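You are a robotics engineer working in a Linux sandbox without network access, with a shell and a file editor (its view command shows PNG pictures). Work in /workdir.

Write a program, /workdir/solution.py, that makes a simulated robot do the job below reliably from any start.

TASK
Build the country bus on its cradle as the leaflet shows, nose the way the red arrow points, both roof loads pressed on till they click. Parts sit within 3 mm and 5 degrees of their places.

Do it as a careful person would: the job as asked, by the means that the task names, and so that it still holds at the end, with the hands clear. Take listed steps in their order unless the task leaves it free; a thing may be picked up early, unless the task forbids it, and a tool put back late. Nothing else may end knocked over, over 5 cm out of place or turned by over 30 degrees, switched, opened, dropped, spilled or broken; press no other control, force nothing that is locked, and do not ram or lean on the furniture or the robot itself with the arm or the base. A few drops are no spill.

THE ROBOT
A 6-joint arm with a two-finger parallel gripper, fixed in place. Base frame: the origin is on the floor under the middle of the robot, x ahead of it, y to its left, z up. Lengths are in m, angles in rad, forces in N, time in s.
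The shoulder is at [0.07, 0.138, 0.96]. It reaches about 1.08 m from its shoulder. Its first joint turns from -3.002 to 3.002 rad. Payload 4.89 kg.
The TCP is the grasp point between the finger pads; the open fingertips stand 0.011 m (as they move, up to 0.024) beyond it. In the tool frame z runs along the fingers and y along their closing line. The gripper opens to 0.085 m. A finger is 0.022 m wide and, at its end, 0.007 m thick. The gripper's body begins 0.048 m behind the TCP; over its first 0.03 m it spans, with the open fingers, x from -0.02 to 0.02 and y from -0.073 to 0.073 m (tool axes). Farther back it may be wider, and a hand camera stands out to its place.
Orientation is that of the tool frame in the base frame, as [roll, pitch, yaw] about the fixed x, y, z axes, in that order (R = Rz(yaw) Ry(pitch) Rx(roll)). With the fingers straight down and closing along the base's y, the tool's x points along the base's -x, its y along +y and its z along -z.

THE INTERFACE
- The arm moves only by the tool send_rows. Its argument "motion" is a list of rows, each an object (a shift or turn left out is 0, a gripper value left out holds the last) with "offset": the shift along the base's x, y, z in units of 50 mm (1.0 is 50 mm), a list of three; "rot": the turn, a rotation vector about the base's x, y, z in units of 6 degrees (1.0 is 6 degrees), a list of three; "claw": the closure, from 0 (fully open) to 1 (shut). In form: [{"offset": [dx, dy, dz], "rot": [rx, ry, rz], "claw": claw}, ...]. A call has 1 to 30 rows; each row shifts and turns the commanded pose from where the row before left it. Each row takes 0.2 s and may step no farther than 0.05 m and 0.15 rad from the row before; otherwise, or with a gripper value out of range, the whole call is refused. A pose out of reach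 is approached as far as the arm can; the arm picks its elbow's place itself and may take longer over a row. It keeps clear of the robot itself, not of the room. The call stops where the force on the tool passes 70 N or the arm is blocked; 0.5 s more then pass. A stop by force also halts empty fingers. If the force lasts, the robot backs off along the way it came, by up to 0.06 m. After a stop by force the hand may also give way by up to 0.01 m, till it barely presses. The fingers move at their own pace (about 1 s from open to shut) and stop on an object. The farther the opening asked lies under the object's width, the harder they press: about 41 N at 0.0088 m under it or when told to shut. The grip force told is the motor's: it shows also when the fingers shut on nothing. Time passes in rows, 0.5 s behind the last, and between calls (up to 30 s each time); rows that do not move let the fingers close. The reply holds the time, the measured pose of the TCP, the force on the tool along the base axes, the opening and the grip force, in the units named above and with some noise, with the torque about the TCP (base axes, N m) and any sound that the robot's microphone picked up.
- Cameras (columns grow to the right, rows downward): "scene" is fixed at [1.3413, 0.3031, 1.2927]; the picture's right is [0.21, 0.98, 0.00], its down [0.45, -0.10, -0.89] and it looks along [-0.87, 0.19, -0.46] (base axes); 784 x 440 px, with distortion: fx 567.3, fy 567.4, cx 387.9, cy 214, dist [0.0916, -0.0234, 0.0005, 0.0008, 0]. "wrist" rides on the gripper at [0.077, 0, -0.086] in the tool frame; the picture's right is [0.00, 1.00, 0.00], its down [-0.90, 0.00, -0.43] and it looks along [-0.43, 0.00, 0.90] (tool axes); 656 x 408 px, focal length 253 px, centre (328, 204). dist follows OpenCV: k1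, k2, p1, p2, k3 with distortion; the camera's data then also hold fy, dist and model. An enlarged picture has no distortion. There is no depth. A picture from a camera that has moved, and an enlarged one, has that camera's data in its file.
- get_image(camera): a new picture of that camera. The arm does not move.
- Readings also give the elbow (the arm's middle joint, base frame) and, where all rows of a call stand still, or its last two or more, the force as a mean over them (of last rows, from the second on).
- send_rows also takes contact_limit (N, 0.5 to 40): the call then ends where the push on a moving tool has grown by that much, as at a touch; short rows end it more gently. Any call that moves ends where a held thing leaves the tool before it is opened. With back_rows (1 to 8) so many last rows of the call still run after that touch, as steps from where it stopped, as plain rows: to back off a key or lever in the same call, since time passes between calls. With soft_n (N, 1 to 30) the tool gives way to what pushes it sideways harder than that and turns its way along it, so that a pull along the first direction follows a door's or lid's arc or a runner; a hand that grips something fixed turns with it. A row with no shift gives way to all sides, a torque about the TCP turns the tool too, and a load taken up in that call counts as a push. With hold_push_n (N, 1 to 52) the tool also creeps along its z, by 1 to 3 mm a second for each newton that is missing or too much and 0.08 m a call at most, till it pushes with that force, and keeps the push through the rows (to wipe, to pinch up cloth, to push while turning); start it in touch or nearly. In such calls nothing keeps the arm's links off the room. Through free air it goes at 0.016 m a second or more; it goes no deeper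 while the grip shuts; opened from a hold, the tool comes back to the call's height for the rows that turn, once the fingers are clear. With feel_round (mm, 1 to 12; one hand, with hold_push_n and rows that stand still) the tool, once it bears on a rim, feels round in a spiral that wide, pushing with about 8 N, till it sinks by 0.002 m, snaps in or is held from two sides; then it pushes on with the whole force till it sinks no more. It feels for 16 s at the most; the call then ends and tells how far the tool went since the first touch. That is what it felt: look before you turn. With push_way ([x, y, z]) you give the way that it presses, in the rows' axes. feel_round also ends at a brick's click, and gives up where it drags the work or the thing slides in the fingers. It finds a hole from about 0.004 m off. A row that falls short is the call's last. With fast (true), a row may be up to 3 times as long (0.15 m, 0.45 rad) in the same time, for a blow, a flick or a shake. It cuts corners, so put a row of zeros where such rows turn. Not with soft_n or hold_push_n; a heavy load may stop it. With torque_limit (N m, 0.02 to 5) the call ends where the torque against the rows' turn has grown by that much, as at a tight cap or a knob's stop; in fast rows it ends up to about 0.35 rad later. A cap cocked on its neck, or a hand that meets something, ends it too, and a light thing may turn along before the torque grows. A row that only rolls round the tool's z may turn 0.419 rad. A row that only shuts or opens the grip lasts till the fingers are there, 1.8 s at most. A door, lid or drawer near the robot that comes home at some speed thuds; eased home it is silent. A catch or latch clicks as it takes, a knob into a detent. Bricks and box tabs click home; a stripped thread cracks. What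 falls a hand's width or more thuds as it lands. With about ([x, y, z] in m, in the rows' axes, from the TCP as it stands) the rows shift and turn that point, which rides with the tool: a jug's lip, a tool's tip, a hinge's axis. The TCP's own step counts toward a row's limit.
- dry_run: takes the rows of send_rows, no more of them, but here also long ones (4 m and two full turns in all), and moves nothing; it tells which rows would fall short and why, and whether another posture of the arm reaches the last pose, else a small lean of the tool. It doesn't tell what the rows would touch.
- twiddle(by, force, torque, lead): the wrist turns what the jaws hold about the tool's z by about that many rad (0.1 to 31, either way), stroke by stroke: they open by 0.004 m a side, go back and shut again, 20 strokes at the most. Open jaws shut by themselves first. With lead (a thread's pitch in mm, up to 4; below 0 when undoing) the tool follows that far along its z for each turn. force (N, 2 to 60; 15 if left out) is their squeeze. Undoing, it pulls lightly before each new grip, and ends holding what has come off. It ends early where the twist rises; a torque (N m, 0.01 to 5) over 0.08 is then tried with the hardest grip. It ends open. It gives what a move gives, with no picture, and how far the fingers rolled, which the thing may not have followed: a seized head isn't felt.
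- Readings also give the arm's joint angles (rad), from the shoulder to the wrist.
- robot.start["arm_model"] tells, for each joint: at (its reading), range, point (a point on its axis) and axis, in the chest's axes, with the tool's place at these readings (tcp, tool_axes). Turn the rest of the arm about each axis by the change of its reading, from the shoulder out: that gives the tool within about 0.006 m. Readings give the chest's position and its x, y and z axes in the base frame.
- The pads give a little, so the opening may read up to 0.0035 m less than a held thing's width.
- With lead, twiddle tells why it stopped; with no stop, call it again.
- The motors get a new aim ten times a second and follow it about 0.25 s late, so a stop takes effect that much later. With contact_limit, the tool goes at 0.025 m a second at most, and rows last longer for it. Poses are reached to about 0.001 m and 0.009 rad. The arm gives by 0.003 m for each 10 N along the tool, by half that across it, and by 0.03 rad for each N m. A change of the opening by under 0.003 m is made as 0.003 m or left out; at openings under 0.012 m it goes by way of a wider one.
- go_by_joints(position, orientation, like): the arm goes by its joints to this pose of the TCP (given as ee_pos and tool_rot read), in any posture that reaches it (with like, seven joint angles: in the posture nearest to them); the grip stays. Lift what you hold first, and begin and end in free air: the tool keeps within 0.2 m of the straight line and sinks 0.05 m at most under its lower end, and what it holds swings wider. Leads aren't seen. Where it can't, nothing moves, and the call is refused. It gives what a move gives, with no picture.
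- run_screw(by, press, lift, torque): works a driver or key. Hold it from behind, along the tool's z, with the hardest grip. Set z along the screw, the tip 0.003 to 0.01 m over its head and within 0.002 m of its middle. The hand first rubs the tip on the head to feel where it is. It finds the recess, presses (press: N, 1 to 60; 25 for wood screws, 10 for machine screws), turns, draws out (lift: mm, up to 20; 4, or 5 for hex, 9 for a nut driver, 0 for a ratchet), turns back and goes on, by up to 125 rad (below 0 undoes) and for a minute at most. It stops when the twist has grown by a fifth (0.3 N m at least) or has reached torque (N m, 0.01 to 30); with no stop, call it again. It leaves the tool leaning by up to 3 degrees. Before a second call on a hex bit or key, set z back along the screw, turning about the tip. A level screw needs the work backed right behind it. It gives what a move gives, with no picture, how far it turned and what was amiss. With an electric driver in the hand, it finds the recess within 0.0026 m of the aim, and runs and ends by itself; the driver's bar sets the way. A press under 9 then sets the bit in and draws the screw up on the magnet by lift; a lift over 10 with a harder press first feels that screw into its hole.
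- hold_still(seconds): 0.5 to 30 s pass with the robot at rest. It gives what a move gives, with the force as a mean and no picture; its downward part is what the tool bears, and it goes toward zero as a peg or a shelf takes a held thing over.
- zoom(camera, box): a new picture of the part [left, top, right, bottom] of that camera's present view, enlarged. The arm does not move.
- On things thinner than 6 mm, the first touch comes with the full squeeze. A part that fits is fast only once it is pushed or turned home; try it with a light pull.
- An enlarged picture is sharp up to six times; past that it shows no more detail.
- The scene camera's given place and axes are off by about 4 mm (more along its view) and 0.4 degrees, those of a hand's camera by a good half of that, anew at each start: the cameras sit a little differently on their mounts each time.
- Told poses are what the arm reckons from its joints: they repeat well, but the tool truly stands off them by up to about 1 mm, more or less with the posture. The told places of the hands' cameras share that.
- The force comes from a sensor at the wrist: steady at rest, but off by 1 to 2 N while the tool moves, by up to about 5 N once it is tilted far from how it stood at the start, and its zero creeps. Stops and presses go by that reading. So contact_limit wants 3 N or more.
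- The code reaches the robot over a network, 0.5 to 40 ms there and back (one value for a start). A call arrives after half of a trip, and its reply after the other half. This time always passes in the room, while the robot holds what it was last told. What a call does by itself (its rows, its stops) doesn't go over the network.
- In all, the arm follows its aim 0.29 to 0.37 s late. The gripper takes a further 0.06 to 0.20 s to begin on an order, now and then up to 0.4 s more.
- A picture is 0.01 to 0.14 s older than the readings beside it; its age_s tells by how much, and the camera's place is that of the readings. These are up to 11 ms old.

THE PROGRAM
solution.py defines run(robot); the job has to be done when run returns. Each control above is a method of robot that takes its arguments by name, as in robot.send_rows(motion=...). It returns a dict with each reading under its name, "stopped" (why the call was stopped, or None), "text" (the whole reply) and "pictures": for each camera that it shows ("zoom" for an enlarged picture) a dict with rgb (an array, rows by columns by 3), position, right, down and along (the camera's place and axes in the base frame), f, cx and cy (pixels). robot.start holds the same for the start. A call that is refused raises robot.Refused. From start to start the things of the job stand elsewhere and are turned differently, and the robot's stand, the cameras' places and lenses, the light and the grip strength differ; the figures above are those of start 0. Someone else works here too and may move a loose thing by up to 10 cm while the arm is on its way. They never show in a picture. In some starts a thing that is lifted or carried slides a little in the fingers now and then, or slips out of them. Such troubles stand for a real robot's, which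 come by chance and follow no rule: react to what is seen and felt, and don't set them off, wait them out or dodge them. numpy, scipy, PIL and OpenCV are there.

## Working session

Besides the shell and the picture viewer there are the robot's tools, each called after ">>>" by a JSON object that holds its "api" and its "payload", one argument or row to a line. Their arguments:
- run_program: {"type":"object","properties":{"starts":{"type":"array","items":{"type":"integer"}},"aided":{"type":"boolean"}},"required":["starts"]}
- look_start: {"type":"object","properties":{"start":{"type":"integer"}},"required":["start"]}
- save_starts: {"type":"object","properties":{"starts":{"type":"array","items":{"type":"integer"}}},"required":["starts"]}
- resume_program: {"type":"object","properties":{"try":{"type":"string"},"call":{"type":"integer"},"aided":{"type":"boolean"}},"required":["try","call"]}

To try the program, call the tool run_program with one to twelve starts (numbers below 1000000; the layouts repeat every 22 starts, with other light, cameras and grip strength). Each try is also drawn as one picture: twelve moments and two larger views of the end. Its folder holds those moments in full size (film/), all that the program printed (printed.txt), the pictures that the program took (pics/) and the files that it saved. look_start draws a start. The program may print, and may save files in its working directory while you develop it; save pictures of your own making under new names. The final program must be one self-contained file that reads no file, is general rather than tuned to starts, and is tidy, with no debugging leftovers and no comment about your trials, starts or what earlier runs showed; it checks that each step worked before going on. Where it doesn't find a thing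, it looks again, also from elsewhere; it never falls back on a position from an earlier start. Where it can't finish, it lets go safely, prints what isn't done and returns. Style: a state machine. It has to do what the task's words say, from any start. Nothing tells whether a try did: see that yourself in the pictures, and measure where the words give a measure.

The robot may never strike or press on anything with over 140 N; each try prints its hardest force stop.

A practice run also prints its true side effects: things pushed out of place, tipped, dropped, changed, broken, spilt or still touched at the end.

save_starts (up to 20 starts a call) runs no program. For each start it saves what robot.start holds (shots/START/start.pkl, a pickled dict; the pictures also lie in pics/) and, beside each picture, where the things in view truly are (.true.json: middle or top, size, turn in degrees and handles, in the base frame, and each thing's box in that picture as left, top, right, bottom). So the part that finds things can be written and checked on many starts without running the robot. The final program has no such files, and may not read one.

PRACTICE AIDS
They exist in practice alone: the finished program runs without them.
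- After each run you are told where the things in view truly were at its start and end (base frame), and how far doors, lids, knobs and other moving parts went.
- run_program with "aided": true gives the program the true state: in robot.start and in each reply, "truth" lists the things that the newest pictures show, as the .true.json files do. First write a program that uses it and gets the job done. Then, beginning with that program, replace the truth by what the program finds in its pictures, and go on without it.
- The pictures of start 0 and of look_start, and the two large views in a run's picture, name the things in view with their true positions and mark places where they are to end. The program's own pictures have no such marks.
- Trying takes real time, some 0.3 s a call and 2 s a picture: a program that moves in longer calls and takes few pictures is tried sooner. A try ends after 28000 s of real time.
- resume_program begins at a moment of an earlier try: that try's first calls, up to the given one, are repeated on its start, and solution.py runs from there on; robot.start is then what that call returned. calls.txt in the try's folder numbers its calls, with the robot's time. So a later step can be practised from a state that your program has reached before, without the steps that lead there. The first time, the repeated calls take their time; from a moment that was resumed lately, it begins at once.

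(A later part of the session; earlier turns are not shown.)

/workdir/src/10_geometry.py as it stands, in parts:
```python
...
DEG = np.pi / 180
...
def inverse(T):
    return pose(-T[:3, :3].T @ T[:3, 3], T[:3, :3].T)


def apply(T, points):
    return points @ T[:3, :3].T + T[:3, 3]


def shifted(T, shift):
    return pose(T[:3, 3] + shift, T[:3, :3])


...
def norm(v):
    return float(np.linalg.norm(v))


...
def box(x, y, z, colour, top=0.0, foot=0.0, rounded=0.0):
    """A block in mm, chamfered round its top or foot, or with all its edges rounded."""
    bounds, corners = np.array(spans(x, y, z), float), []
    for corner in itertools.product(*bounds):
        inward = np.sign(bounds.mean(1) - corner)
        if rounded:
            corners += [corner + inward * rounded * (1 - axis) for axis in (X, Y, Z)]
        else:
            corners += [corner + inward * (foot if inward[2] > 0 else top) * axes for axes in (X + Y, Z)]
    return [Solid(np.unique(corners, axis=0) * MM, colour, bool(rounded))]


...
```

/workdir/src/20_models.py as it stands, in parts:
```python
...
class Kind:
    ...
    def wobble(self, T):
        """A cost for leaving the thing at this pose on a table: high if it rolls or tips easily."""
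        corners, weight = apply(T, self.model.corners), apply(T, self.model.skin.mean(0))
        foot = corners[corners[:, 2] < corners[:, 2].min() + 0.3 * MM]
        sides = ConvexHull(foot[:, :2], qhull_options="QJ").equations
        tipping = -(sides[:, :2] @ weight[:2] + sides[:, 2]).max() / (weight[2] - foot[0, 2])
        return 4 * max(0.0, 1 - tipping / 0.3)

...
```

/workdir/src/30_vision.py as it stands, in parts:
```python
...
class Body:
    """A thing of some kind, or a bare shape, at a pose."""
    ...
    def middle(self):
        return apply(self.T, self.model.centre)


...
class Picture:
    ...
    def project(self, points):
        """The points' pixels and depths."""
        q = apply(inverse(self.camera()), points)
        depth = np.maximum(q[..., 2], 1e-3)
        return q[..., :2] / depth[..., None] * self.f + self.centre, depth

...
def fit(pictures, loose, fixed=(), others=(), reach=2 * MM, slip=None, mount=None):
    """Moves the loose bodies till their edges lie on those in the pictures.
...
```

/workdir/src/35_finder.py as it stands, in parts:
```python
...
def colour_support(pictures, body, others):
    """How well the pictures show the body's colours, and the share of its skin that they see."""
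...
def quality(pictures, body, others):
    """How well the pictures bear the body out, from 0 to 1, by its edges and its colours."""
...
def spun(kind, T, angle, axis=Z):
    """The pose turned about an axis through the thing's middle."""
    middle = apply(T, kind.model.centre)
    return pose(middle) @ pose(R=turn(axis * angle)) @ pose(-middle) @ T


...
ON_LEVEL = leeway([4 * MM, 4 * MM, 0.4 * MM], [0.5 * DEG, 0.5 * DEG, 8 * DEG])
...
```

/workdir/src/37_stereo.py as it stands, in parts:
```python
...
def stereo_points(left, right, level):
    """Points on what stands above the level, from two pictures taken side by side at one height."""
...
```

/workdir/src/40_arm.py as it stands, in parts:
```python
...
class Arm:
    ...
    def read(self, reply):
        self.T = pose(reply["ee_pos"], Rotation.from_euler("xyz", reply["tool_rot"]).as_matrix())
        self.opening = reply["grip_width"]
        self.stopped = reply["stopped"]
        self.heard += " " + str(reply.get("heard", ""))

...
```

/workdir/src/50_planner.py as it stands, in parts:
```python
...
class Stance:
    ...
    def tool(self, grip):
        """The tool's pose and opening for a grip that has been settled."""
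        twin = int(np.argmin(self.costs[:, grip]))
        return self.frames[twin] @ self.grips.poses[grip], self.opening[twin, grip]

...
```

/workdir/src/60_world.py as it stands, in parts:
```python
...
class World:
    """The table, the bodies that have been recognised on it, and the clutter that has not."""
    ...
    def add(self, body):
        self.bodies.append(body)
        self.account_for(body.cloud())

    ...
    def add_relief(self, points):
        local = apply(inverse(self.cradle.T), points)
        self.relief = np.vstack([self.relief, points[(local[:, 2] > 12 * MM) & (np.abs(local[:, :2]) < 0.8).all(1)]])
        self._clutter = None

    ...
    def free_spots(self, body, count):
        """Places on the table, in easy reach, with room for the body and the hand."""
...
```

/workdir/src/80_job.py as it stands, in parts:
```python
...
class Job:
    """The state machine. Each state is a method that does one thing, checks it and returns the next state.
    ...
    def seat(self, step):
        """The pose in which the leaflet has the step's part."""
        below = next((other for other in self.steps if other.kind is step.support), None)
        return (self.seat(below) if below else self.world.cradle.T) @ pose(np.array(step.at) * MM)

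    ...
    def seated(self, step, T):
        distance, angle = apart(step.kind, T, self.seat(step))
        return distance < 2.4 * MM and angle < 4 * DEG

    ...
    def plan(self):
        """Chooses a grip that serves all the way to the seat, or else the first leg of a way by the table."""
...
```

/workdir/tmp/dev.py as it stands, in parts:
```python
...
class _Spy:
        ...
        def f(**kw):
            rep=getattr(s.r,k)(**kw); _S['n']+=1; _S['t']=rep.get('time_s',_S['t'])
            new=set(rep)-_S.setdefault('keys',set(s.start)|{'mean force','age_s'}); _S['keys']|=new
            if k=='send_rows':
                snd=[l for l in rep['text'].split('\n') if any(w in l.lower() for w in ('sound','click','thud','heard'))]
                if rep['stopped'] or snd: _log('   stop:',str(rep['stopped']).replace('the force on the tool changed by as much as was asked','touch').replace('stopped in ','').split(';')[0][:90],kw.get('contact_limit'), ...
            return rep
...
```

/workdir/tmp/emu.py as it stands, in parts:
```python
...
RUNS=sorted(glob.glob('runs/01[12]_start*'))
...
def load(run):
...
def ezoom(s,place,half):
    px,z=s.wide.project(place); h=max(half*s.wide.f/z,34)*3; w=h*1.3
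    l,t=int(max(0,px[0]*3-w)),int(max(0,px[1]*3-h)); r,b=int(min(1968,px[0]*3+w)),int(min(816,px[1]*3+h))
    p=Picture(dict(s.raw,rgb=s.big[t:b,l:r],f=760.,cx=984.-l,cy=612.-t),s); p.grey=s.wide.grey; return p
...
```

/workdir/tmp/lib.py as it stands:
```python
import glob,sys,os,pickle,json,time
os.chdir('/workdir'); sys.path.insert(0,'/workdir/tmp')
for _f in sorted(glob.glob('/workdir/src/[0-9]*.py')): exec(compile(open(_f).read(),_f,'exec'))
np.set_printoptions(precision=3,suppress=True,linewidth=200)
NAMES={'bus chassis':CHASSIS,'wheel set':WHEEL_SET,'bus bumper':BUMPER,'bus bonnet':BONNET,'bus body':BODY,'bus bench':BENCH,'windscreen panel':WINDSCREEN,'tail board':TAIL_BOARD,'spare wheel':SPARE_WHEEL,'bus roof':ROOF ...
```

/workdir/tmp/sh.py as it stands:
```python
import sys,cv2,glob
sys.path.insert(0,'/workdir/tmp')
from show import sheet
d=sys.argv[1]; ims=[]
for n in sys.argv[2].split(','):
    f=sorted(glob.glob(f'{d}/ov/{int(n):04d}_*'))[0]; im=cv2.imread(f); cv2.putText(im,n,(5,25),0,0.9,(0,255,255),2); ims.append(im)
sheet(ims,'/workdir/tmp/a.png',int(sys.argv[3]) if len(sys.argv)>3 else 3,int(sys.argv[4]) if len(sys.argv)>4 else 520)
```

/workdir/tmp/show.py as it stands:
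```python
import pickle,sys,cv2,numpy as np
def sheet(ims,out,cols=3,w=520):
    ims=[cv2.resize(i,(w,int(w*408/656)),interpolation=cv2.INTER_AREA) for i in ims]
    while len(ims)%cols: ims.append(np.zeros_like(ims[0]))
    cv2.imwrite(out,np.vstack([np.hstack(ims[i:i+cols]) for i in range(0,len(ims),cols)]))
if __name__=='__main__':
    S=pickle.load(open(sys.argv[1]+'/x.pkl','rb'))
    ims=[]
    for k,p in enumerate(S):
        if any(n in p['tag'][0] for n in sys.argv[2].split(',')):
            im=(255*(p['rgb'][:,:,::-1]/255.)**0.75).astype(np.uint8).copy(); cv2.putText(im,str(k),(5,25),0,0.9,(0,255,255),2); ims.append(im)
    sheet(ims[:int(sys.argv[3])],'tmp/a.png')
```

View /workdir/tmp/a.png

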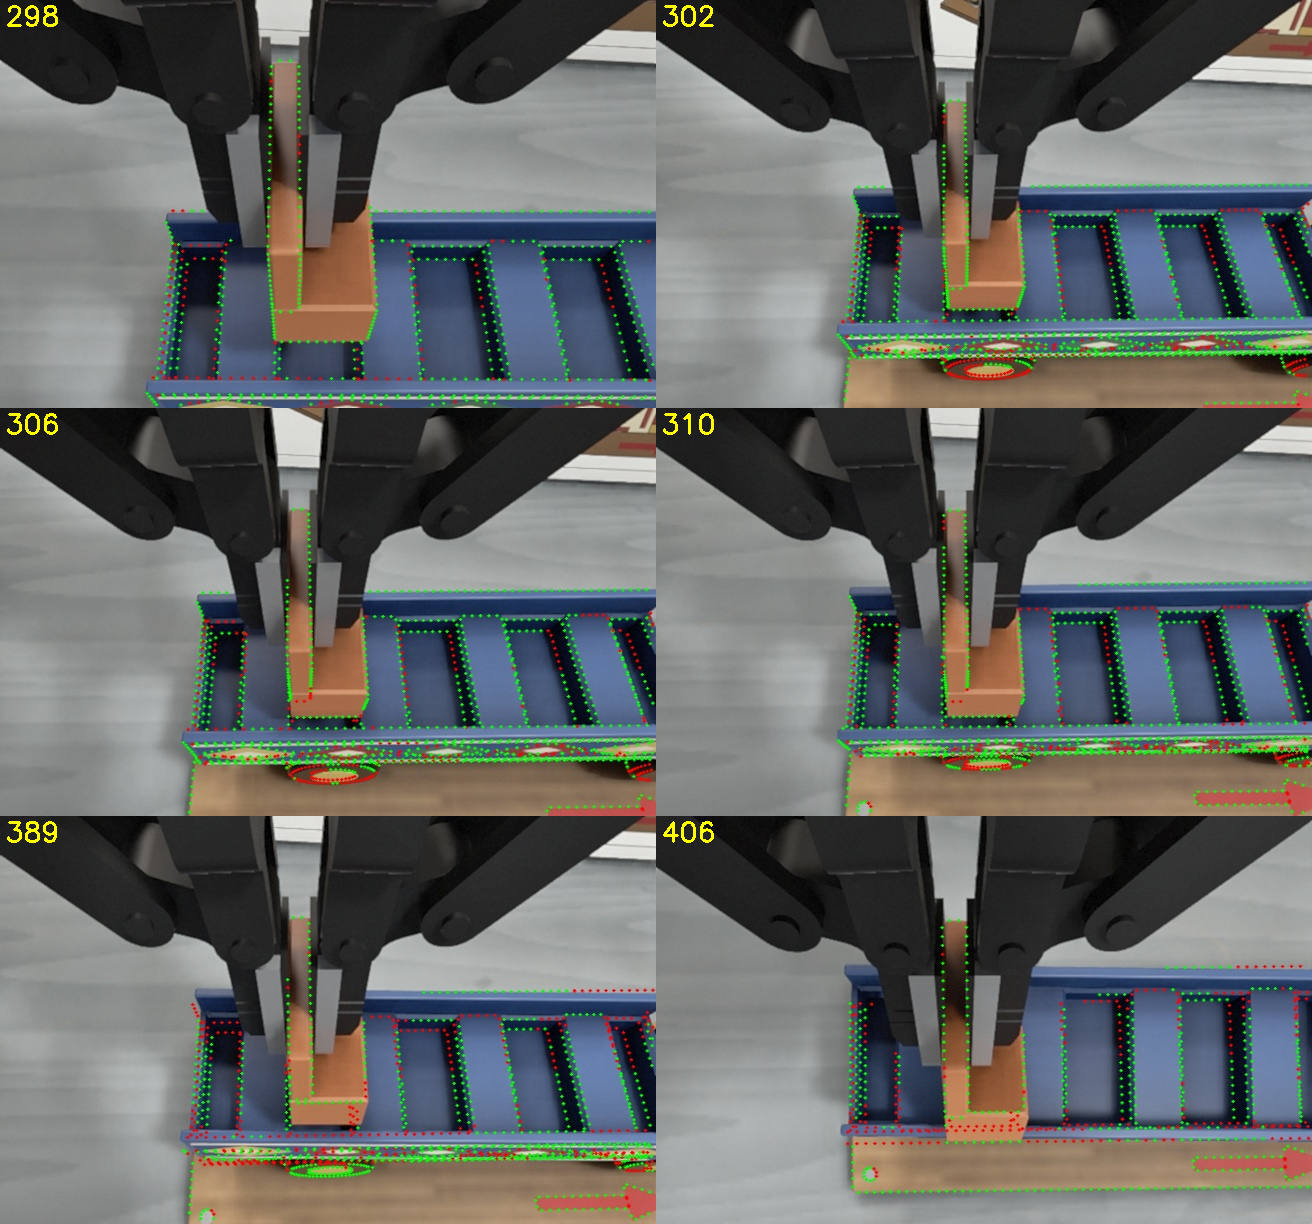

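```bash
cd /workdir && for r in runs/013_start21 runs/014_start{1,3,16,19}; do echo == $r; grep -e 'left the tool' $r/printed.txt | grep stop: | cut -c1-130; grep -B0 -e ' held q' -e ' plan ' $r/printed.txt | awk '/ plan /{name=$(NF>12?4:4); for(i=1;i<=NF;i++) if($i=="plan") name=$(i+1); for(i=1;i<=NF;i++) if($i ~ /^w[0-9]/) w=$i; done=0; next} { if (match($0,/q [0-9.]+ \[[^]]*\]/)) { s=substr($0,RSTART+2,RLENGTH-2); gsub(/[\[\]]/," ",s); split(s,a," "); m=0; for(i=2;i<=7;i++){v=a[i]<0?-a[i]:a[i]; if(v>m)m=v}; if (m>2 && name!="bench" && done<2) {print name,w,s; done++} } }'; done; head -c 1500 runs/014_start16/calls.txt
```

```text
== runs/013_start21
== runs/014_start1
[ 456.9 #398]    stop: row 12: the held thing left the tool None F [ 0.2  0.2 -0.9] w 0.0 ['heard: thud']
wheel w58 0.77   0.31 -0.57  2.93 -0.2   0.01  0.03 
wheel w58 0.73   0.33 -0.44  3.02 -0.22  0.02 -0.   
bumper w56 0.66   0.75  0.06 -0.71 -0.    2.3   0.02 
bonnet w40 0.80   0.33 -0.5   2.08 -0.11 -0.92  0.23 
body w58 0.56   0.47  0.43 -3.7   0.17  0.07  0.08 
body w58 0.56   0.36  0.55 -2.06  0.18  0.15  0.07 
tail w46 0.85   0.65  0.11  4.34 -0.11  0.13 -0.04 
tail w46 0.81   0.69  0.1   4.45 -0.08  0.16 -0.07 
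spare w32 0.84   0.2  -0.38  0.    0.01 -3.67  0.03 
spare w32 0.72   0.32 -0.19 -0.11  0.01 -4.09  0.04 
== runs/014_start3
== runs/014_start16
[ 306.0 #240]    stop: row 12: the held thing left the tool None F [ 0.2 -0.7 -0.2] w 0.0481 []
[ 571.6 #472]    stop: row 10: the held thing left the tool None F [-0.4 -0.2 -0.1] w 0.0 ['heard: thud']
[ 652.5 #526]    stop: row 13: the held thing left the tool None F [-0.8 -0.6  0.1] w 0.0 ['heard: thud']
[ 701.6 #559]    stop: row 15: the held thing left the tool None F [-2.5 -0.7 -0.1] w 0.036 []
bumper w56 0.53  -0.34  0.95  0.34  0.03  2.29 -0.11 
== runs/014_start19
sack w36 0.79   2.22  0.19  0.23  0.06 -0.33  0.01 
sack w36 0.79   2.46  0.11  0.01  0.08 -0.34  0.01 
1 1.7 s send_rows
2 1.7 s get_image
3 9.9 s send_rows
4 9.9 s get_image
5 10.0 s zoom
6 11.6 s zoom
7 13.5 s zoom
8 15.5 s zoom
9 20.8 s send_rows
10 20.8 s get_image
11 20.8 s zoom
12 25.1 s send_rows
13 25.1 s get_image
14 25.1 s zoom
15 29.4 s send_rows
16 29.4 s get_image
17 29.5 s zoom
18 31.6 s send_rows
19 31.6 s get_image
20 31.6 s zoom
21 36.4 s send_rows
22 36.4 s get_image
23 37.6 s send_rows
24 37.6 s get_image
25 37.9 s zoom
26 38.2 s zoom
27 38.5 s zoom
28 38.7 s zoom
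29 39.4 s zoom
30 39.8 s zoom
31 40.4 s zoom
32 41.0 s zoom
33 41.6 s zoom
34 41.9 s zoom
35 42.3 s zoom
36 42.7 s zoom
37 42.9 s zoom
38 43.5 s zoom
39 43.6 s zoom
40 43.8 s zoom
41 44.0 s zoom
42 44.2 s zoom
43 44.4 s zoom
44 44.6 s zoom
45 44.7 s zoom
46 44.8 s zoom
47 45.0 s zoom
48 45.4 s zoom
49 45.7 s zoom
50 46.0 s zoom
51 46.6 s zoom
52 46.9 s zoom
53 47.3 s zoom
54 51.7 s send_rows
55 51.7 s get_image
56 53.0 s send_rows
57 53.0 s get_image
58 53.3 s zoom
59 53.6 s zoom
60 54.2 s zoom
61 54.5 s zoom
62 54.9 s zoom
63 55.1 s zoom
64 55.4 s zoom
65 55.7 s zoom
66 56.0 s zoom
67 56.2 s zoom
68 56.4 s zoom
69 56.5 s zoom
70 56.7 s zoom
71 56.8 s zoom
72 56.9 s zoom
73 57.1 s zoom
74 57.2 s zoom
75 57.4 s zoom
76 62.8 s send_rows
77 62.8 s get_image
78 64.0 s send_rows
79 64.0 s get_image
80 64.4 s zoom
81 64.7 s zoom
82 64.9 s zoom
83 65.0 s zoom
84 65.1 s zoom
85 69.0 s send_rows
86 69.0 s get_image
87 70.3 s send_rows
88 70.3 s get_image
89 75.3 s send_rows
90 75.3 s get_image
91 76.5 s sen
```

```bash
cd /workdir && cat runs/014_start16/pics/013_wrist.json; echo; cat tmp/t8.py; cat tmp/t9.py; du -sh runs; df -h /workdir | tail -1
```

```text
{"position": [0.2015, 0.5752, 1.1567], "right": [-0.0058, 1.0, 0.0072], "down": [0.6987, -0.001, 0.7154], "along": [0.7154, 0.0091, -0.6986], "f": 253.3, "cx": 328.0, "cy": 204.0, "age_s": 0.04}
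# offline planner test on the surveyed layouts
exec(open('/workdir/tmp/emu.py').read())
class R: Refused=KeyError
for run in RUNS[int(sys.argv[1])::int(sys.argv[2])]:
    D,shots,B=load(run); r=R(); r.start=pickle.load(open('shots/0/start.pkl','rb')); J=Job(r); W=J.world=World(J.arm.chain)
    W.cradle=B[-1]; W.headroom=0; W.built=[B[-1]]
    for b in B: W.add(b)
    for a,b in zip(shots[::2],shots[1::2]): W.add_relief(stereo_points(a.wide,b.wide,0.74))
    print(run)
    for s in J.steps:
        J.step=s; seat=J.seat(s)
        J.body=b=min((b for b in B if b.kind is s.kind and b not in W.built),key=lambda b:norm(b.middle()-seat[:3,3]))
        txt=''
        for hop in range(4):
            t0=time.time()
            try: J.plan()
            except Trouble as e: txt+=f' FAIL {e} {time.time()-t0:.1f}s'; break
            a,g,c=J.leg; Ta,oa=a.tool(g); Tc,oc=c.tool(g)
            txt+=f' | {time.time()-t0:.1f}s w{a.grips.widths[g]*1e3:.0f} c{a.grips.costs[g]:.1f}+{a.best[g]:.1f}+{c.best[g]:.1f} lean {np.arccos(-Ta[2,2].clip(-1,1))/DEG:.0f}>{np.arccos(-Tc[2,2].clip(-1,1))/DEG:.0f} sp{(oa-a.grips.widths[g])*1e3:.0f},{(oc-a.grips.widths[g])*1e3:.0f}'
            b.T=Tc@inverse(Ta)@b.T
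            if J.seated(s,c.T): break
        print(f'  {s.kind.name:12}',txt,flush=True)
        b.T=seat; W.built.append(b); s.body=b
exec(open('/workdir/tmp/emu.py').read())
class R: Refused=KeyError
run='runs/011_start19'
D,shots,B=load(run); r=R(); r.start=pickle.load(open('shots/19/start.pkl','rb')); J=Job(r); W=J.world
W.cradle=B[-1]; W.headroom=0; W.built=[B[-1]]
for b in B: W.add(b)
for a,b in zip(shots[::2],shots[1::2]): W.add_relief(stereo_points(a.wide,b.wide,0.74))
b=[b for b in B if b.kind is BODY][0]; print(b.T, norm((b.middle()-J.arm.chain.base)[:2]),J.arm.chain.__dict__)
g=Grips.of(BODY); o=W.obstacles(b); s=J.stance(g,b.T,o); ok=np.flatnonzero(np.isfinite(s.best)); print(len(ok),len(g.costs))
for k in ok[np.argsort((s.best+g.costs)[ok])][:600:6]:
    tw=np.argmin(s.costs[:,k]); T=s.frames[tw]@g.poses[k]; print(g.widths[k],g.poses[k][:3,3]*1e3,T[2,:3],s.best[k],g.openings(k),o.tightest(T,g.widths[k]))
print([ (s.settle(k)) for k in ok if np.isfinite(s.settle(k))][:20])
P=apply(inverse(B[-1].T),o.points); im=np.full((600,900,3),255,np.uint8); P=np.vstack([P,apply(inverse(B[-1].T),b.cloud())]); P=P[np.argsort(P[:,2])]
for q,c in zip(P,cv2.applyColorMap((P[:,2]/.3*255).clip(0,255).astype(np.uint8)[None],cv2.COLORMAP_TURBO)[0]): cv2.circle(im,(int(q[0]*700+450),int(230-q[1]*700)),2,c.tolist(),-1)
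q=apply(inverse(B[-1].T),J.arm.chain.base); print(q); cv2.circle(im,(int(q[0]*700+450),int(230-q[1]*700)),12,(0,0,0),2)
cv2.imwrite('tmp/a.png',im)
s=J.stance(g,b.T,o); print('----')
for k in range(len(g.costs)):
    z=g.poses[k][:3,2]
    if g.widths[k] in (0.061,0.019) and -0.9<z[2]<-0.6 and z[1]>0 and g.openings(k):
        T=b.T@g.poses[k]; q,sl,_=J.arm.chain.solve(T); q2,sl2,_=J.arm.chain.solve(shifted(T,Z*.04))
        print(g.widths[k],g.poses[k][:3,3]*1e3,T[2,:3],g.costs[k],s.costs[:,k],g.openings(k),q,round(sl,2),round(sl2,2),o.gap(T,g.widths[k]))
1.6G	runs
/dev/vda        252G  3.1G   79G   4% /
```

```bash
cd /workdir && grep -n -A14 'plan body' runs/014_start1/printed.txt | cut -c1-150 | head -30; grep -n -e 'churn' runs/014_start1/printed.txt | cut -c1-150 | head -12
```

```text
58:[ 287.3 #245] plan body -> pick cpu 0.4 w58 c0.0+0.1+0.1 lean 11>10 open 72 seat=True
59-[ 297.0 #251] pick body -> carry cpu 0.2 opening 58.0 of 58.0
60-[ 305.6 #256]   held q 0.55 [ 0.31 -0.28 -0.7   0.05  0.14  0.11] slip [0. 0. 0.] cpu 0.8
61-[ 309.4 #260]   held q 0.56 [ 0.47  0.43 -3.7   0.17  0.07  0.08] slip [-0.    0.81  3.14] cpu 0.8
62-[ 311.5 #264]   held q 0.56 [ 0.02 -1.23 -0.69  0.12  0.09  0.12] slip [-0.   -0.69  0.21] cpu 0.8
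63-[ 313.7 #268]   held q 0.54 [-0.12  1.2  -0.84  0.21  0.03  0.09] slip [0.   1.18 0.33] cpu 0.8
64-[ 315.9 #272]   held q 0.54 [-0.02  0.25  1.21  0.18  0.33  0.09] slip [ 0.    0.36 -1.55] cpu 0.8
65-[ 318.0 #276]   held q 0.56 [ 0.36  0.55 -2.06  0.18  0.15  0.07] slip [-0.    0.77  1.47] cpu 0.8
66-[ 320.2 #277] align TROUBLE the body can't be lined up
67-align: the body can't be lined up
68-[ 321.8 #278] recover body -> carry cpu 0.0 
69-[ 323.4 #282]   held q 0.58 [ 0.03 -0.42 -0.7   0.1   0.12  0.06] slip [0. 0. 0.] cpu 0.8
70-[ 327.0 #286]   held q 0.56 [ 0.13 -0.82 -0.36  0.17  0.08  0.16] slip [-0.   -0.39 -0.11] cpu 0.8
71-[ 329.8 #287]    stop: row 7: touch 5.0 F [-0.6 -0.1 -1. ] w 0.058 []
72-[ 329.8 #287] insert body -> release cpu 0.0 [ 0.34  0.09  0.76  0.15 -0.27 -0.13]
5:[ 114.8 #118] survey  -> find cpu 17.2 cradle:0.81 chassis:0.66 body:0.62 bench:0.79 bench:0.86 windscreen:0.67 tail board:0.70 wheel set:0.70 sack:
138:[ 468.8 #408]   forget churn [377.39 714.88 751.52]
141:[ 480.2 #420]   inspect churn True q 0.57 [399.22 760.44 752.53] up [ 1.   -0.04  0.01] cpu 1.6
142:[ 480.2 #420]   track_down churn False lacks False cpu 2.5
257:[ 861.4 #701]   inspect churn True q 0.55 [399.02 760.13 752.55] up [ 1.    0.04 -0.01] cpu 1.3
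258:[ 861.4 #701] plan churn -> make_room cpu 2.1 
259:[ 861.4 #701] make_room TROUBLE there is no way to take the churn
260:make_room: there is no way to take the churn
261:[ 866.4 #702] recover churn -> find cpu 0.0 
262:[ 868.2 #705]   inspect churn True q 0.68 [398.92 760.14 752.65] up [ 1.    0.04 -0.01] cpu 0.3
263:[ 868.2 #705] plan churn -> make_room cpu 2.1 
264:[ 868.2 #705] make_room TROUBLE there is no way to take the churn
```

```bash
cd /workdir && python3 tmp/sh.py runs/014_start1 256,260,420,701 2 656; ls runs/014_start1/pics | grep -e '^70[01]' -e '^699'
```

```text
699_zoom.json
699_zoom.png
701_wrist.json
701_wrist.png
```

View /workdir/tmp/a.png

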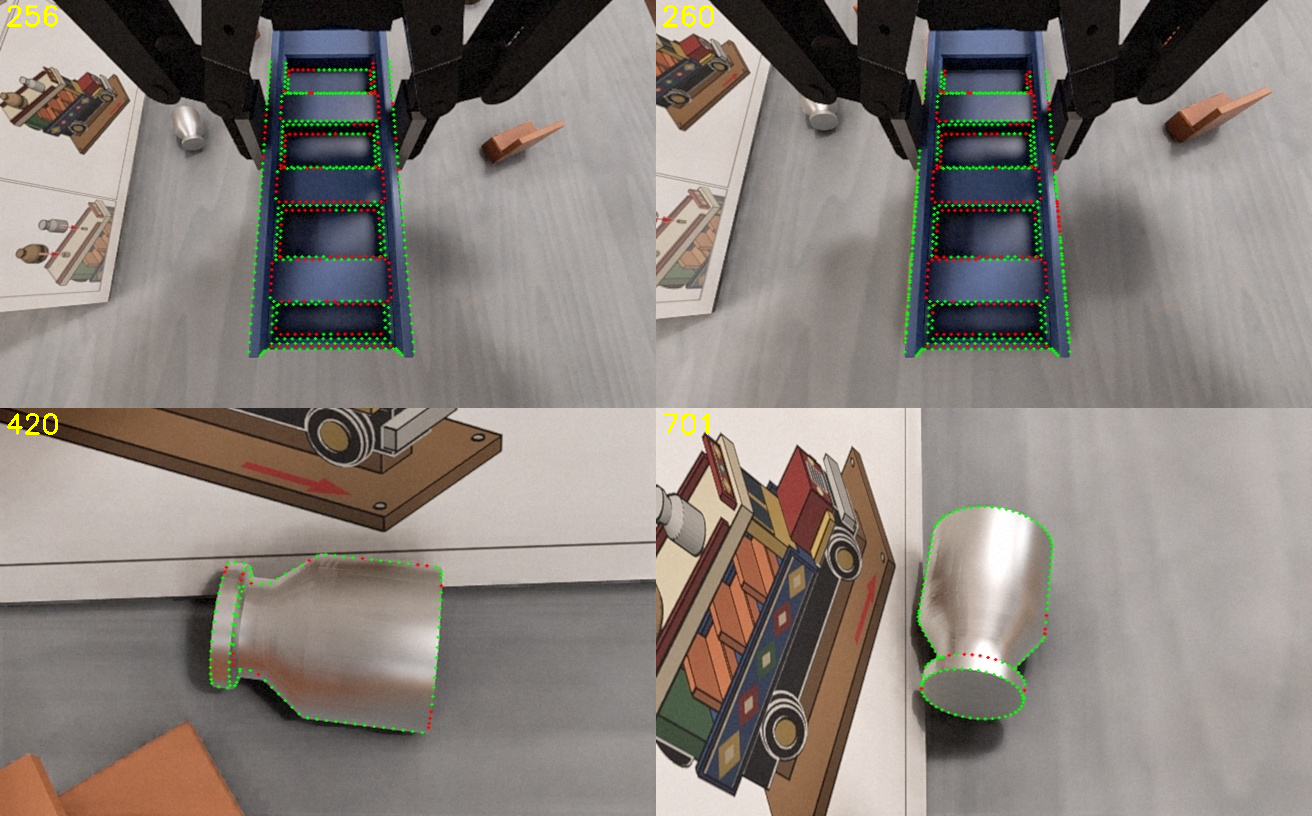

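```bash
cd /workdir && ls runs/014_start16/pics | grep -e '^29[6-9]' -e '^30[4-7]' | grep png; python3 -c "
import cv2,numpy as np
a=cv2.imread('runs/014_start16/pics/298_zoom.png') 
import glob
fs=[sorted(glob.glob(f'runs/014_start16/pics/{n}_zoom.png')) for n in (297,305,309)]
print(fs)
ims=[cv2.imread(f[0])[::-1,::-1] for f in fs if f]
b=cv2.imread('runs/014_start16/ov/0298_held_bench.jpg')
cv2.imwrite('tmp/a.png',np.hstack([cv2.resize(i[40:370,220:420],None,fx=2.2,fy=2.2,interpolation=cv2.INTER_CUBIC) for i in [ims[0],b]]))
"
```

```text
297_wrist.png
298_zoom.png
[[], [], ['runs/014_start16/pics/309_zoom.png']]
```

View /workdir/tmp/a.png

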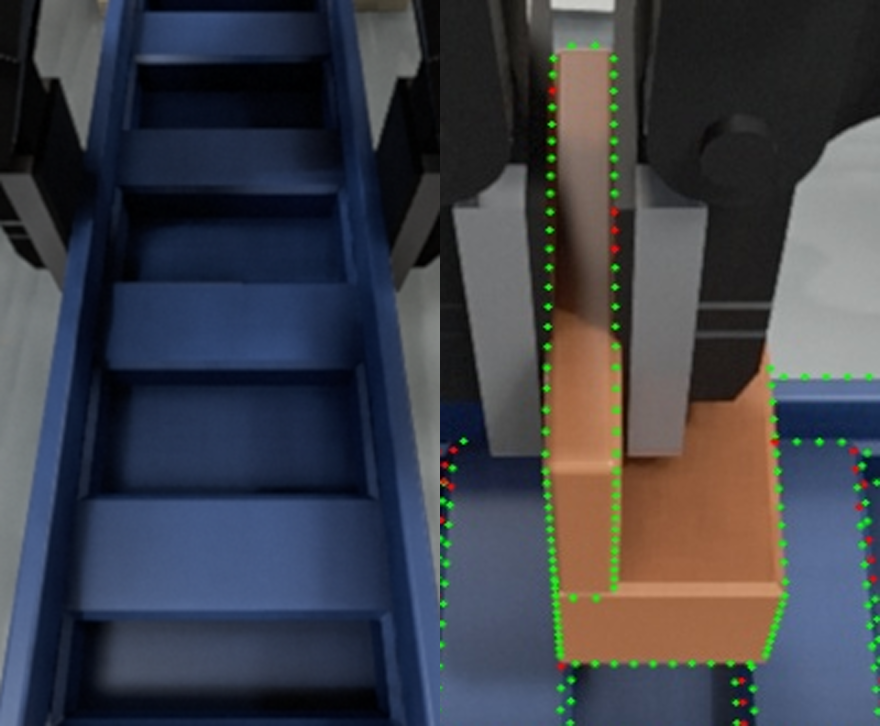

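```bash
cd /workdir && grep -n -B3 -A3 'fell short' runs/014_start*/printed.txt | cut -c1-220 | head -20; cat > tmp/t10.py <<'E'
# offline: can every part get to its seat from every rest?
exec(open('/workdir/tmp/emu.py').read())
class R: Refused=KeyError
run=RUNS[int(sys.argv[1])]; only=sys.argv[2].split(',') if len(sys.argv)>2 else None
D,shots,B=load(run); r=R(); r.start=pickle.load(open('shots/0/start.pkl','rb')); J=Job(r); W=J.world=World(J.arm.chain)
W.cradle=B[-1]; W.headroom=0; W.built=[B[-1]]
for b in B: W.add(b)
for a,b in zip(shots[::2],shots[1::2]): W.add_relief(stereo_points(a.wide,b.wide,0.74))
seen=set(); rng=np.random.default_rng(0)
for s in J.steps:
    J.step=s; seat=J.seat(s)
    J.body=b=min((b for b in B if b.kind is s.kind and b not in W.built),key=lambda b:norm(b.middle()-seat[:3,3]))
    if s.kind not in seen and (not only or s.kind.name in only):
      seen.add(s.kind); spot=W.free_spots(b,1)[0]
      for rest in s.kind.rests:
        for yaw in rng.uniform(0,6.28,2):
          b.T=spun(s.kind,shifted(rest,np.r_[spot,W.table]-apply(rest,s.kind.model.centre)*[1,1,0]),yaw); txt=''; t0=time.time()
          for hop in range(5):
            J.leg=None; J.plan()
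            if not J.leg: txt+=' FAIL'; break
            a,g,c=J.leg; Ta,oa=a.tool(g); Tc,oc=c.tool(g)
            txt+=f' | w{a.grips.widths[g]*1e3:.0f} {np.arccos(-Ta[2,2].clip(-1,1))/DEG:.0f}>{np.arccos(-Tc[2,2].clip(-1,1))/DEG:.0f}'
            b.T=Tc@inverse(Ta)@b.T
            if J.seated(s,c.T): break
            if getattr(c,'then',c) is not c: b.T=c.then.T; txt+=' tip'
          print(f'{s.kind.name:12}',np.round(rest[2,:3],2)+0,f'wob {s.kind.wobble(rest):.1f} {time.time()-t0:.0f}s',txt,flush=True)
    b.T=seat; W.built.append(b); s.body=b
E
OMP_NUM_THREADS=1 timeout 550 python3 tmp/t10.py 3
```

```text
runs/014_start1/printed.txt-222-[ 722.8 #605] insert windscreen -> release cpu 0.0 [-0.19  0.15 -0.12 -0.14 -0.06  0.14]
runs/014_start1/printed.txt-223-[ 726.1 #609] verify windscreen -> accept cpu 0.3 [ 0.17  0.26  0.58 -0.02 -0.29  0.09] q 0.93
runs/014_start1/printed.txt-224-The windscreen is in place.
runs/014_start1/printed.txt:225:[ 742.1 #622] track_down TROUBLE the arm fell short
runs/014_start1/printed.txt:226:[ 742.1 #622] find TROUBLE the arm fell short
runs/014_start1/printed.txt:227:find: the arm fell short
runs/014_start1/printed.txt-228-[ 743.0 #623] recover spare wheel -> find cpu 0.0 
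runs/014_start1/printed.txt-229-[ 751.7 #630]   track_down spare wheel True lacks False cpu 0.5
runs/014_start1/printed.txt-230-[ 755.0 #633]   inspect spare wheel True q 0.94 [595.74 471.85 755.93] up [ 0.  1. -0.] cpu 0.2
chassis      [0. 1. 0.] wob 0.0 0s  FAIL
chassis      [0. 1. 0.] wob 0.0 0s  FAIL
chassis      [0. 0. 1.] wob 0.0 0s  | w35 0>0
chassis      [0. 0. 1.] wob 0.0 0s  | w35 0>0
chassis      [ 0.  0. -1.] wob 0.0 0s  FAIL
chassis      [ 0.  0. -1.] wob 0.0 0s  FAIL
chassis      [ 0. -1.  0.] wob 0.0 0s  FAIL
chassis      [ 0. -1.  0.] wob 0.0 0s  FAIL
wheel set    [1. 0. 0.] wob 1.3 0s  | w58 0>0
wheel set    [1. 0. 0.] wob 1.3 0s  | w58 0>0
wheel set    [0. 1. 0.] wob 0.0 2s  | w40 40>50
wheel set    [0. 1. 0.] wob 0.0 2s  | w40 40>50
bumper       [0. 0. 1.] wob 0.0 1s  | w56 0>0
bumper       [0. 0. 1.] wob 0.0 0s  | w56 0>0
bumper       [-1.  0.  0.] wob 0.0 0s  FAIL
bumper       [-1.  0.  0.] wob 0.0 0s  FAIL
bumper       [ 0.34  0.   -0.94] wob 0.0 0s  FAIL
bumper       [ 0.34  0.   -0.94] wob 0.0 0s  FAIL
bumper       [ 0.77 -0.64  0.  ] wob 2.3 0s  FAIL
bumper       [ 0.77 -0.64  0.  ] wob 2.3 0s  FAIL
bumper       [0.77 0.64 0.  ] wob 2.3 0s  FAIL
bumper       [0.77 0.64 0.  ] wob 2.3 0s  FAIL
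bonnet       [1. 0. 0.] wob 0.0 0s  | w40 50>40
bonnet       [1. 0. 0.] wob 0.0 0s  | w40 50>40
bonnet       [0. 0. 1.] wob 0.0 0s  | w40 0>0
bonnet       [0. 0. 1.] wob 0.0 0s  | w40 0>0
bonnet       [ 0.  0. -1.] wob 0.0 1s  | w54 30>38 | w54 62>50
bonnet       [ 0.  0. -1.] wob 0.0 1s  | w54 30>38 | w54 62>50
bonnet       [-1.  0.  0.] wob 0.0 0s  | w40 40>50
bonnet       [-1.  0.  0.] wob 0.0 0s  | w40 40>50
bonnet       [ 0.    0.93 -0.37] wob 0.0 1s  | w54 2>2 | w54 72>40
bonnet       [ 0.    0.93 -0.37] wob 0.0 1s  | w54 2>2 | w54 72>40
bonnet       [ 0.   -0.93 -0.37] wob 0.0 0s  | w54 52>60
bonnet       [ 0.   -0.93 -0.37] wob 0.0 0s  | w54 52>60
body         [0. 1. 0.] wob 0.0 7s  FAIL
body         [0. 1. 0.] wob 0.0 15s  FAIL
body         [0. 0. 1.] wob 0.0 0s  | w58 0>0
body         [0. 0. 1.] wob 0.0 0s  | w58 0>0
body         [ 0.  0. -1.] wob 0.0 1s  FAIL
body         [ 0.  0. -1.] wob 0.0 1s  FAIL
bench        [1. 0. 0.] wob 0.0 1s  | w46 50>40 | w6 0>0
bench        [1. 0. 0.] wob 0.0 1s  | w46 40>50 | w6 0>0
bench        [0. 1. 0.] wob 0.0 0s  | w6 40>50
bench        [0. 1. 0.] wob 0.0 0s  | w6 50>40
bench        [0. 0. 1.] wob 0.0 0s  | w6 0>0
bench        [0. 0. 1.] wob 0.0 0s  | w6 0>0
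bench        [ 0. -1.  0.] wob 0.0 0s  | w6 40>50
bench        [ 0. -1.  0.] wob 0.0 0s  | w6 40>50
bench        [-0.82  0.   -0.57] wob 0.0 0s  FAIL
bench        [-0.82  0.   -0.57] wob 0.0 0s  FAIL
tail board   [0. 1. 0.] wob 1.2 0s  | w12 40>50
tail board   [0. 1. 0.] wob 1.2 0s  | w12 40>50
tail board   [0. 0. 1.] wob 2.4 0s  | w46 0>0
tail board   [0. 0. 1.] wob 2.4 0s  | w46 0>0
tail board   [ 0.  0. -1.] wob 2.7 1s  | w46 30>35 | w46 65>50
tail board   [ 0.  0. -1.] wob 2.7 1s  | w46 30>35 | w46 65>50
tail board   [ 0. -1.  0.] wob 1.2 0s  | w12 50>40
tail board   [ 0. -1.  0.] wob 1.2 0s  | w12 40>50
tail board   [-1.  0.  0.] wob 0.0 0s  | w46 40>50
tail board   [-1.  0.  0.] wob 0.0 0s  | w46 40>50
tail board   [ 0.9   0.   -0.43] wob 0.0 0s  | w46 65>50
tail board   [ 0.9   0.   -0.43] wob 0.0 0s  | w46 65>50
tail board   [0.83 0.   0.56] wob 1.1 0s  | w46 26>30
tail board   [0.83 0.   0.56] wob 1.1 0s  | w46 26>30
tail board   [0.77 0.64 0.  ] wob 0.0 1s  | w68 20>30 | w12 50>40
tail board   [0.77 0.64 0.  ] wob 0.0 1s  | w68 20>30 | w12 50>40
tail board   [ 0.77 -0.64  0.  ] wob 0.0 1s  | w68 20>30 | w12 50>40
tail board   [ 0.77 -0.64  0.  ] wob 0.0 1s  | w68 20>30 | w12 50>40
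windscreen   [1. 0. 0.] wob 0.0 1s  | w46 40>50
windscreen   [1. 0. 0.] wob 0.0 0s  | w46 40>50
windscreen   [0. 1. 0.] wob 0.5 0s  | w12 40>50
windscreen   [0. 1. 0.] wob 0.5 0s  | w12 40>50
windscreen   [0. 0. 1.] wob 1.9 0s  | w46 0>0
windscreen   [0. 0. 1.] wob 1.9 0s  | w46 0>0
windscreen   [ 0.  0. -1.] wob 2.2 1s  | w12 40>50 | w12 40>50
windscreen   [ 0.  0. -1.] wob 2.2 1s  | w12 40>50 | w12 40>50
spare wheel  [1. 0. 0.] wob 0.0 2s  | w32 60>30
spare wheel  [1. 0. 0.] wob 0.0 2s  | w32 60>30
spare wheel  [0. 1. 0.] wob 1.4 1s  | w32 20>20
spare wheel  [0. 1. 0.] wob 1.4 1s  | w32 20>20
roof         [0. 1. 0.] wob 2.7 1s  FAIL
roof         [0. 1. 0.] wob 2.7 0s  FAIL
roof         [0. 0. 1.] wob 0.0 0s  | w58 0>0
roof         [0. 0. 1.] wob 0.0 0s  | w58 0>0
roof         [ 0. -1.  0.] wob 2.7 0s  FAIL
roof         [ 0. -1.  0.] wob 2.7 0s  FAIL
roof         [ 0.03  0.   -1.  ] wob 0.0 0s  FAIL
roof         [ 0.03  0.   -1.  ] wob 0.0 0s  FAIL
sack         [0. 0. 1.] wob 0.0 3s  | w36 0>0
sack         [0. 0. 1.] wob 0.0 3s  | w36 0>0
sack         [ 0.  0. -1.] wob 0.0 5s  | w36 30>30 | w36 60>60
sack         [ 0.  0. -1.] wob 0.0 5s  | w36 30>30 | w36 60>60
sack         [ 0.   -1.   -0.06] wob 2.3 3s  | w36 44>50
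sack         [ 0.   -1.   -0.06] wob 2.3 1s  | w36 44>50
sack         [ 0.87  0.   -0.49] wob 1.7 1s  | w36 50>70
sack         [ 0.87  0.   -0.49] wob 1.7 1s  | w36 60>60
churn        [1. 0. 0.] wob 1.3 2s  | w26 30>60
churn        [1. 0. 0.] wob 1.3 2s  | w26 30>60
churn        [0. 0. 1.] wob 0.0 4s  | w26 0>0
churn        [0. 0. 1.] wob 0.0 4s  | w26 0>0
churn        [ 0.  0. -1.] wob 0.0 5s  | w26 50>40 | w26 30>60
churn        [ 0.  0. -1.] wob 0.0 5s  | w26 50>40 | w26 30>60
```

```bash
cd /workdir && cat > tmp/t11.py <<'E'
# qualities at the true poses in the survey pictures
exec(open('/workdir/tmp/emu.py').read())
Q={}
for run in RUNS[::2]:
    D,shots,B=load(run)
    for s in shots:
        if s.big is None: continue
        for b in B:
            px,z=s.wide.project(b.middle())
            if not (60<px[0]<596 and 40<px[1]<230): continue
            p=ezoom(s,b.middle(),1.4*b.model.radius+.012); c=Body(b.kind,b.T); o=[x for x in B if x is not b]
            if colour_support([p],c,o)[1]<0.15: continue
            fit([p],{c:ON_LEVEL},others=o); Q.setdefault(b.kind.name,[]).append(quality([p],c,o))
for k,v in sorted(Q.items()): print(f'{k:12}',len(v),np.percentile(v,[0,25,50,75]).round(2))
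E
OMP_NUM_THREADS=1 python3 tmp/t11.py > tmp/q0.txt; sed -i 's/return \[Solid(np.unique(corners, axis=0) \* MM, colour, bool(rounded))\]/return [Solid(np.unique(corners, axis=0) * MM, colour)]/' src/10_geometry.py;  OMP_NUM_THREADS=1 python3 tmp/t11.py > tmp/q1.txt; paste tmp/q0.txt tmp/q1.txt
```

```text
bench        28 [0.54 0.72 0.78 0.85]	bench        28 [0.47 0.63 0.71 0.73]
body         10 [0.65 0.68 0.71 0.76]	body         10 [0.66 0.68 0.7  0.72]
bonnet       10 [0.54 0.68 0.76 0.82]	bonnet       10 [0.52 0.65 0.69 0.76]
bumper       11 [0.22 0.46 0.62 0.66]	bumper       11 [0.39 0.56 0.57 0.6 ]
chassis      15 [0.58 0.7  0.71 0.75]	chassis      15 [0.58 0.7  0.71 0.75]
churn        12 [0.48 0.61 0.67 0.71]	churn        12 [0.48 0.61 0.67 0.71]
cradle       6 [0.77 0.83 0.85 0.88]	cradle       6 [0.75 0.79 0.8  0.82]
rack         10 [0.46 0.61 0.71 0.78]	rack         10 [0.46 0.61 0.71 0.78]
roof         10 [0.64 0.71 0.78 0.83]	roof         10 [0.65 0.69 0.74 0.76]
sack         11 [0.49 0.62 0.66 0.7 ]	sack         11 [0.49 0.62 0.66 0.7 ]
spare wheel  10 [0.71 0.78 0.82 0.89]	spare wheel  10 [0.71 0.78 0.82 0.89]
tail board   6 [0.7  0.74 0.83 0.88]	tail board   6 [0.7  0.74 0.83 0.88]
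wheel set    19 [0.51 0.65 0.69 0.71]	wheel set    19 [0.51 0.65 0.69 0.71]
```

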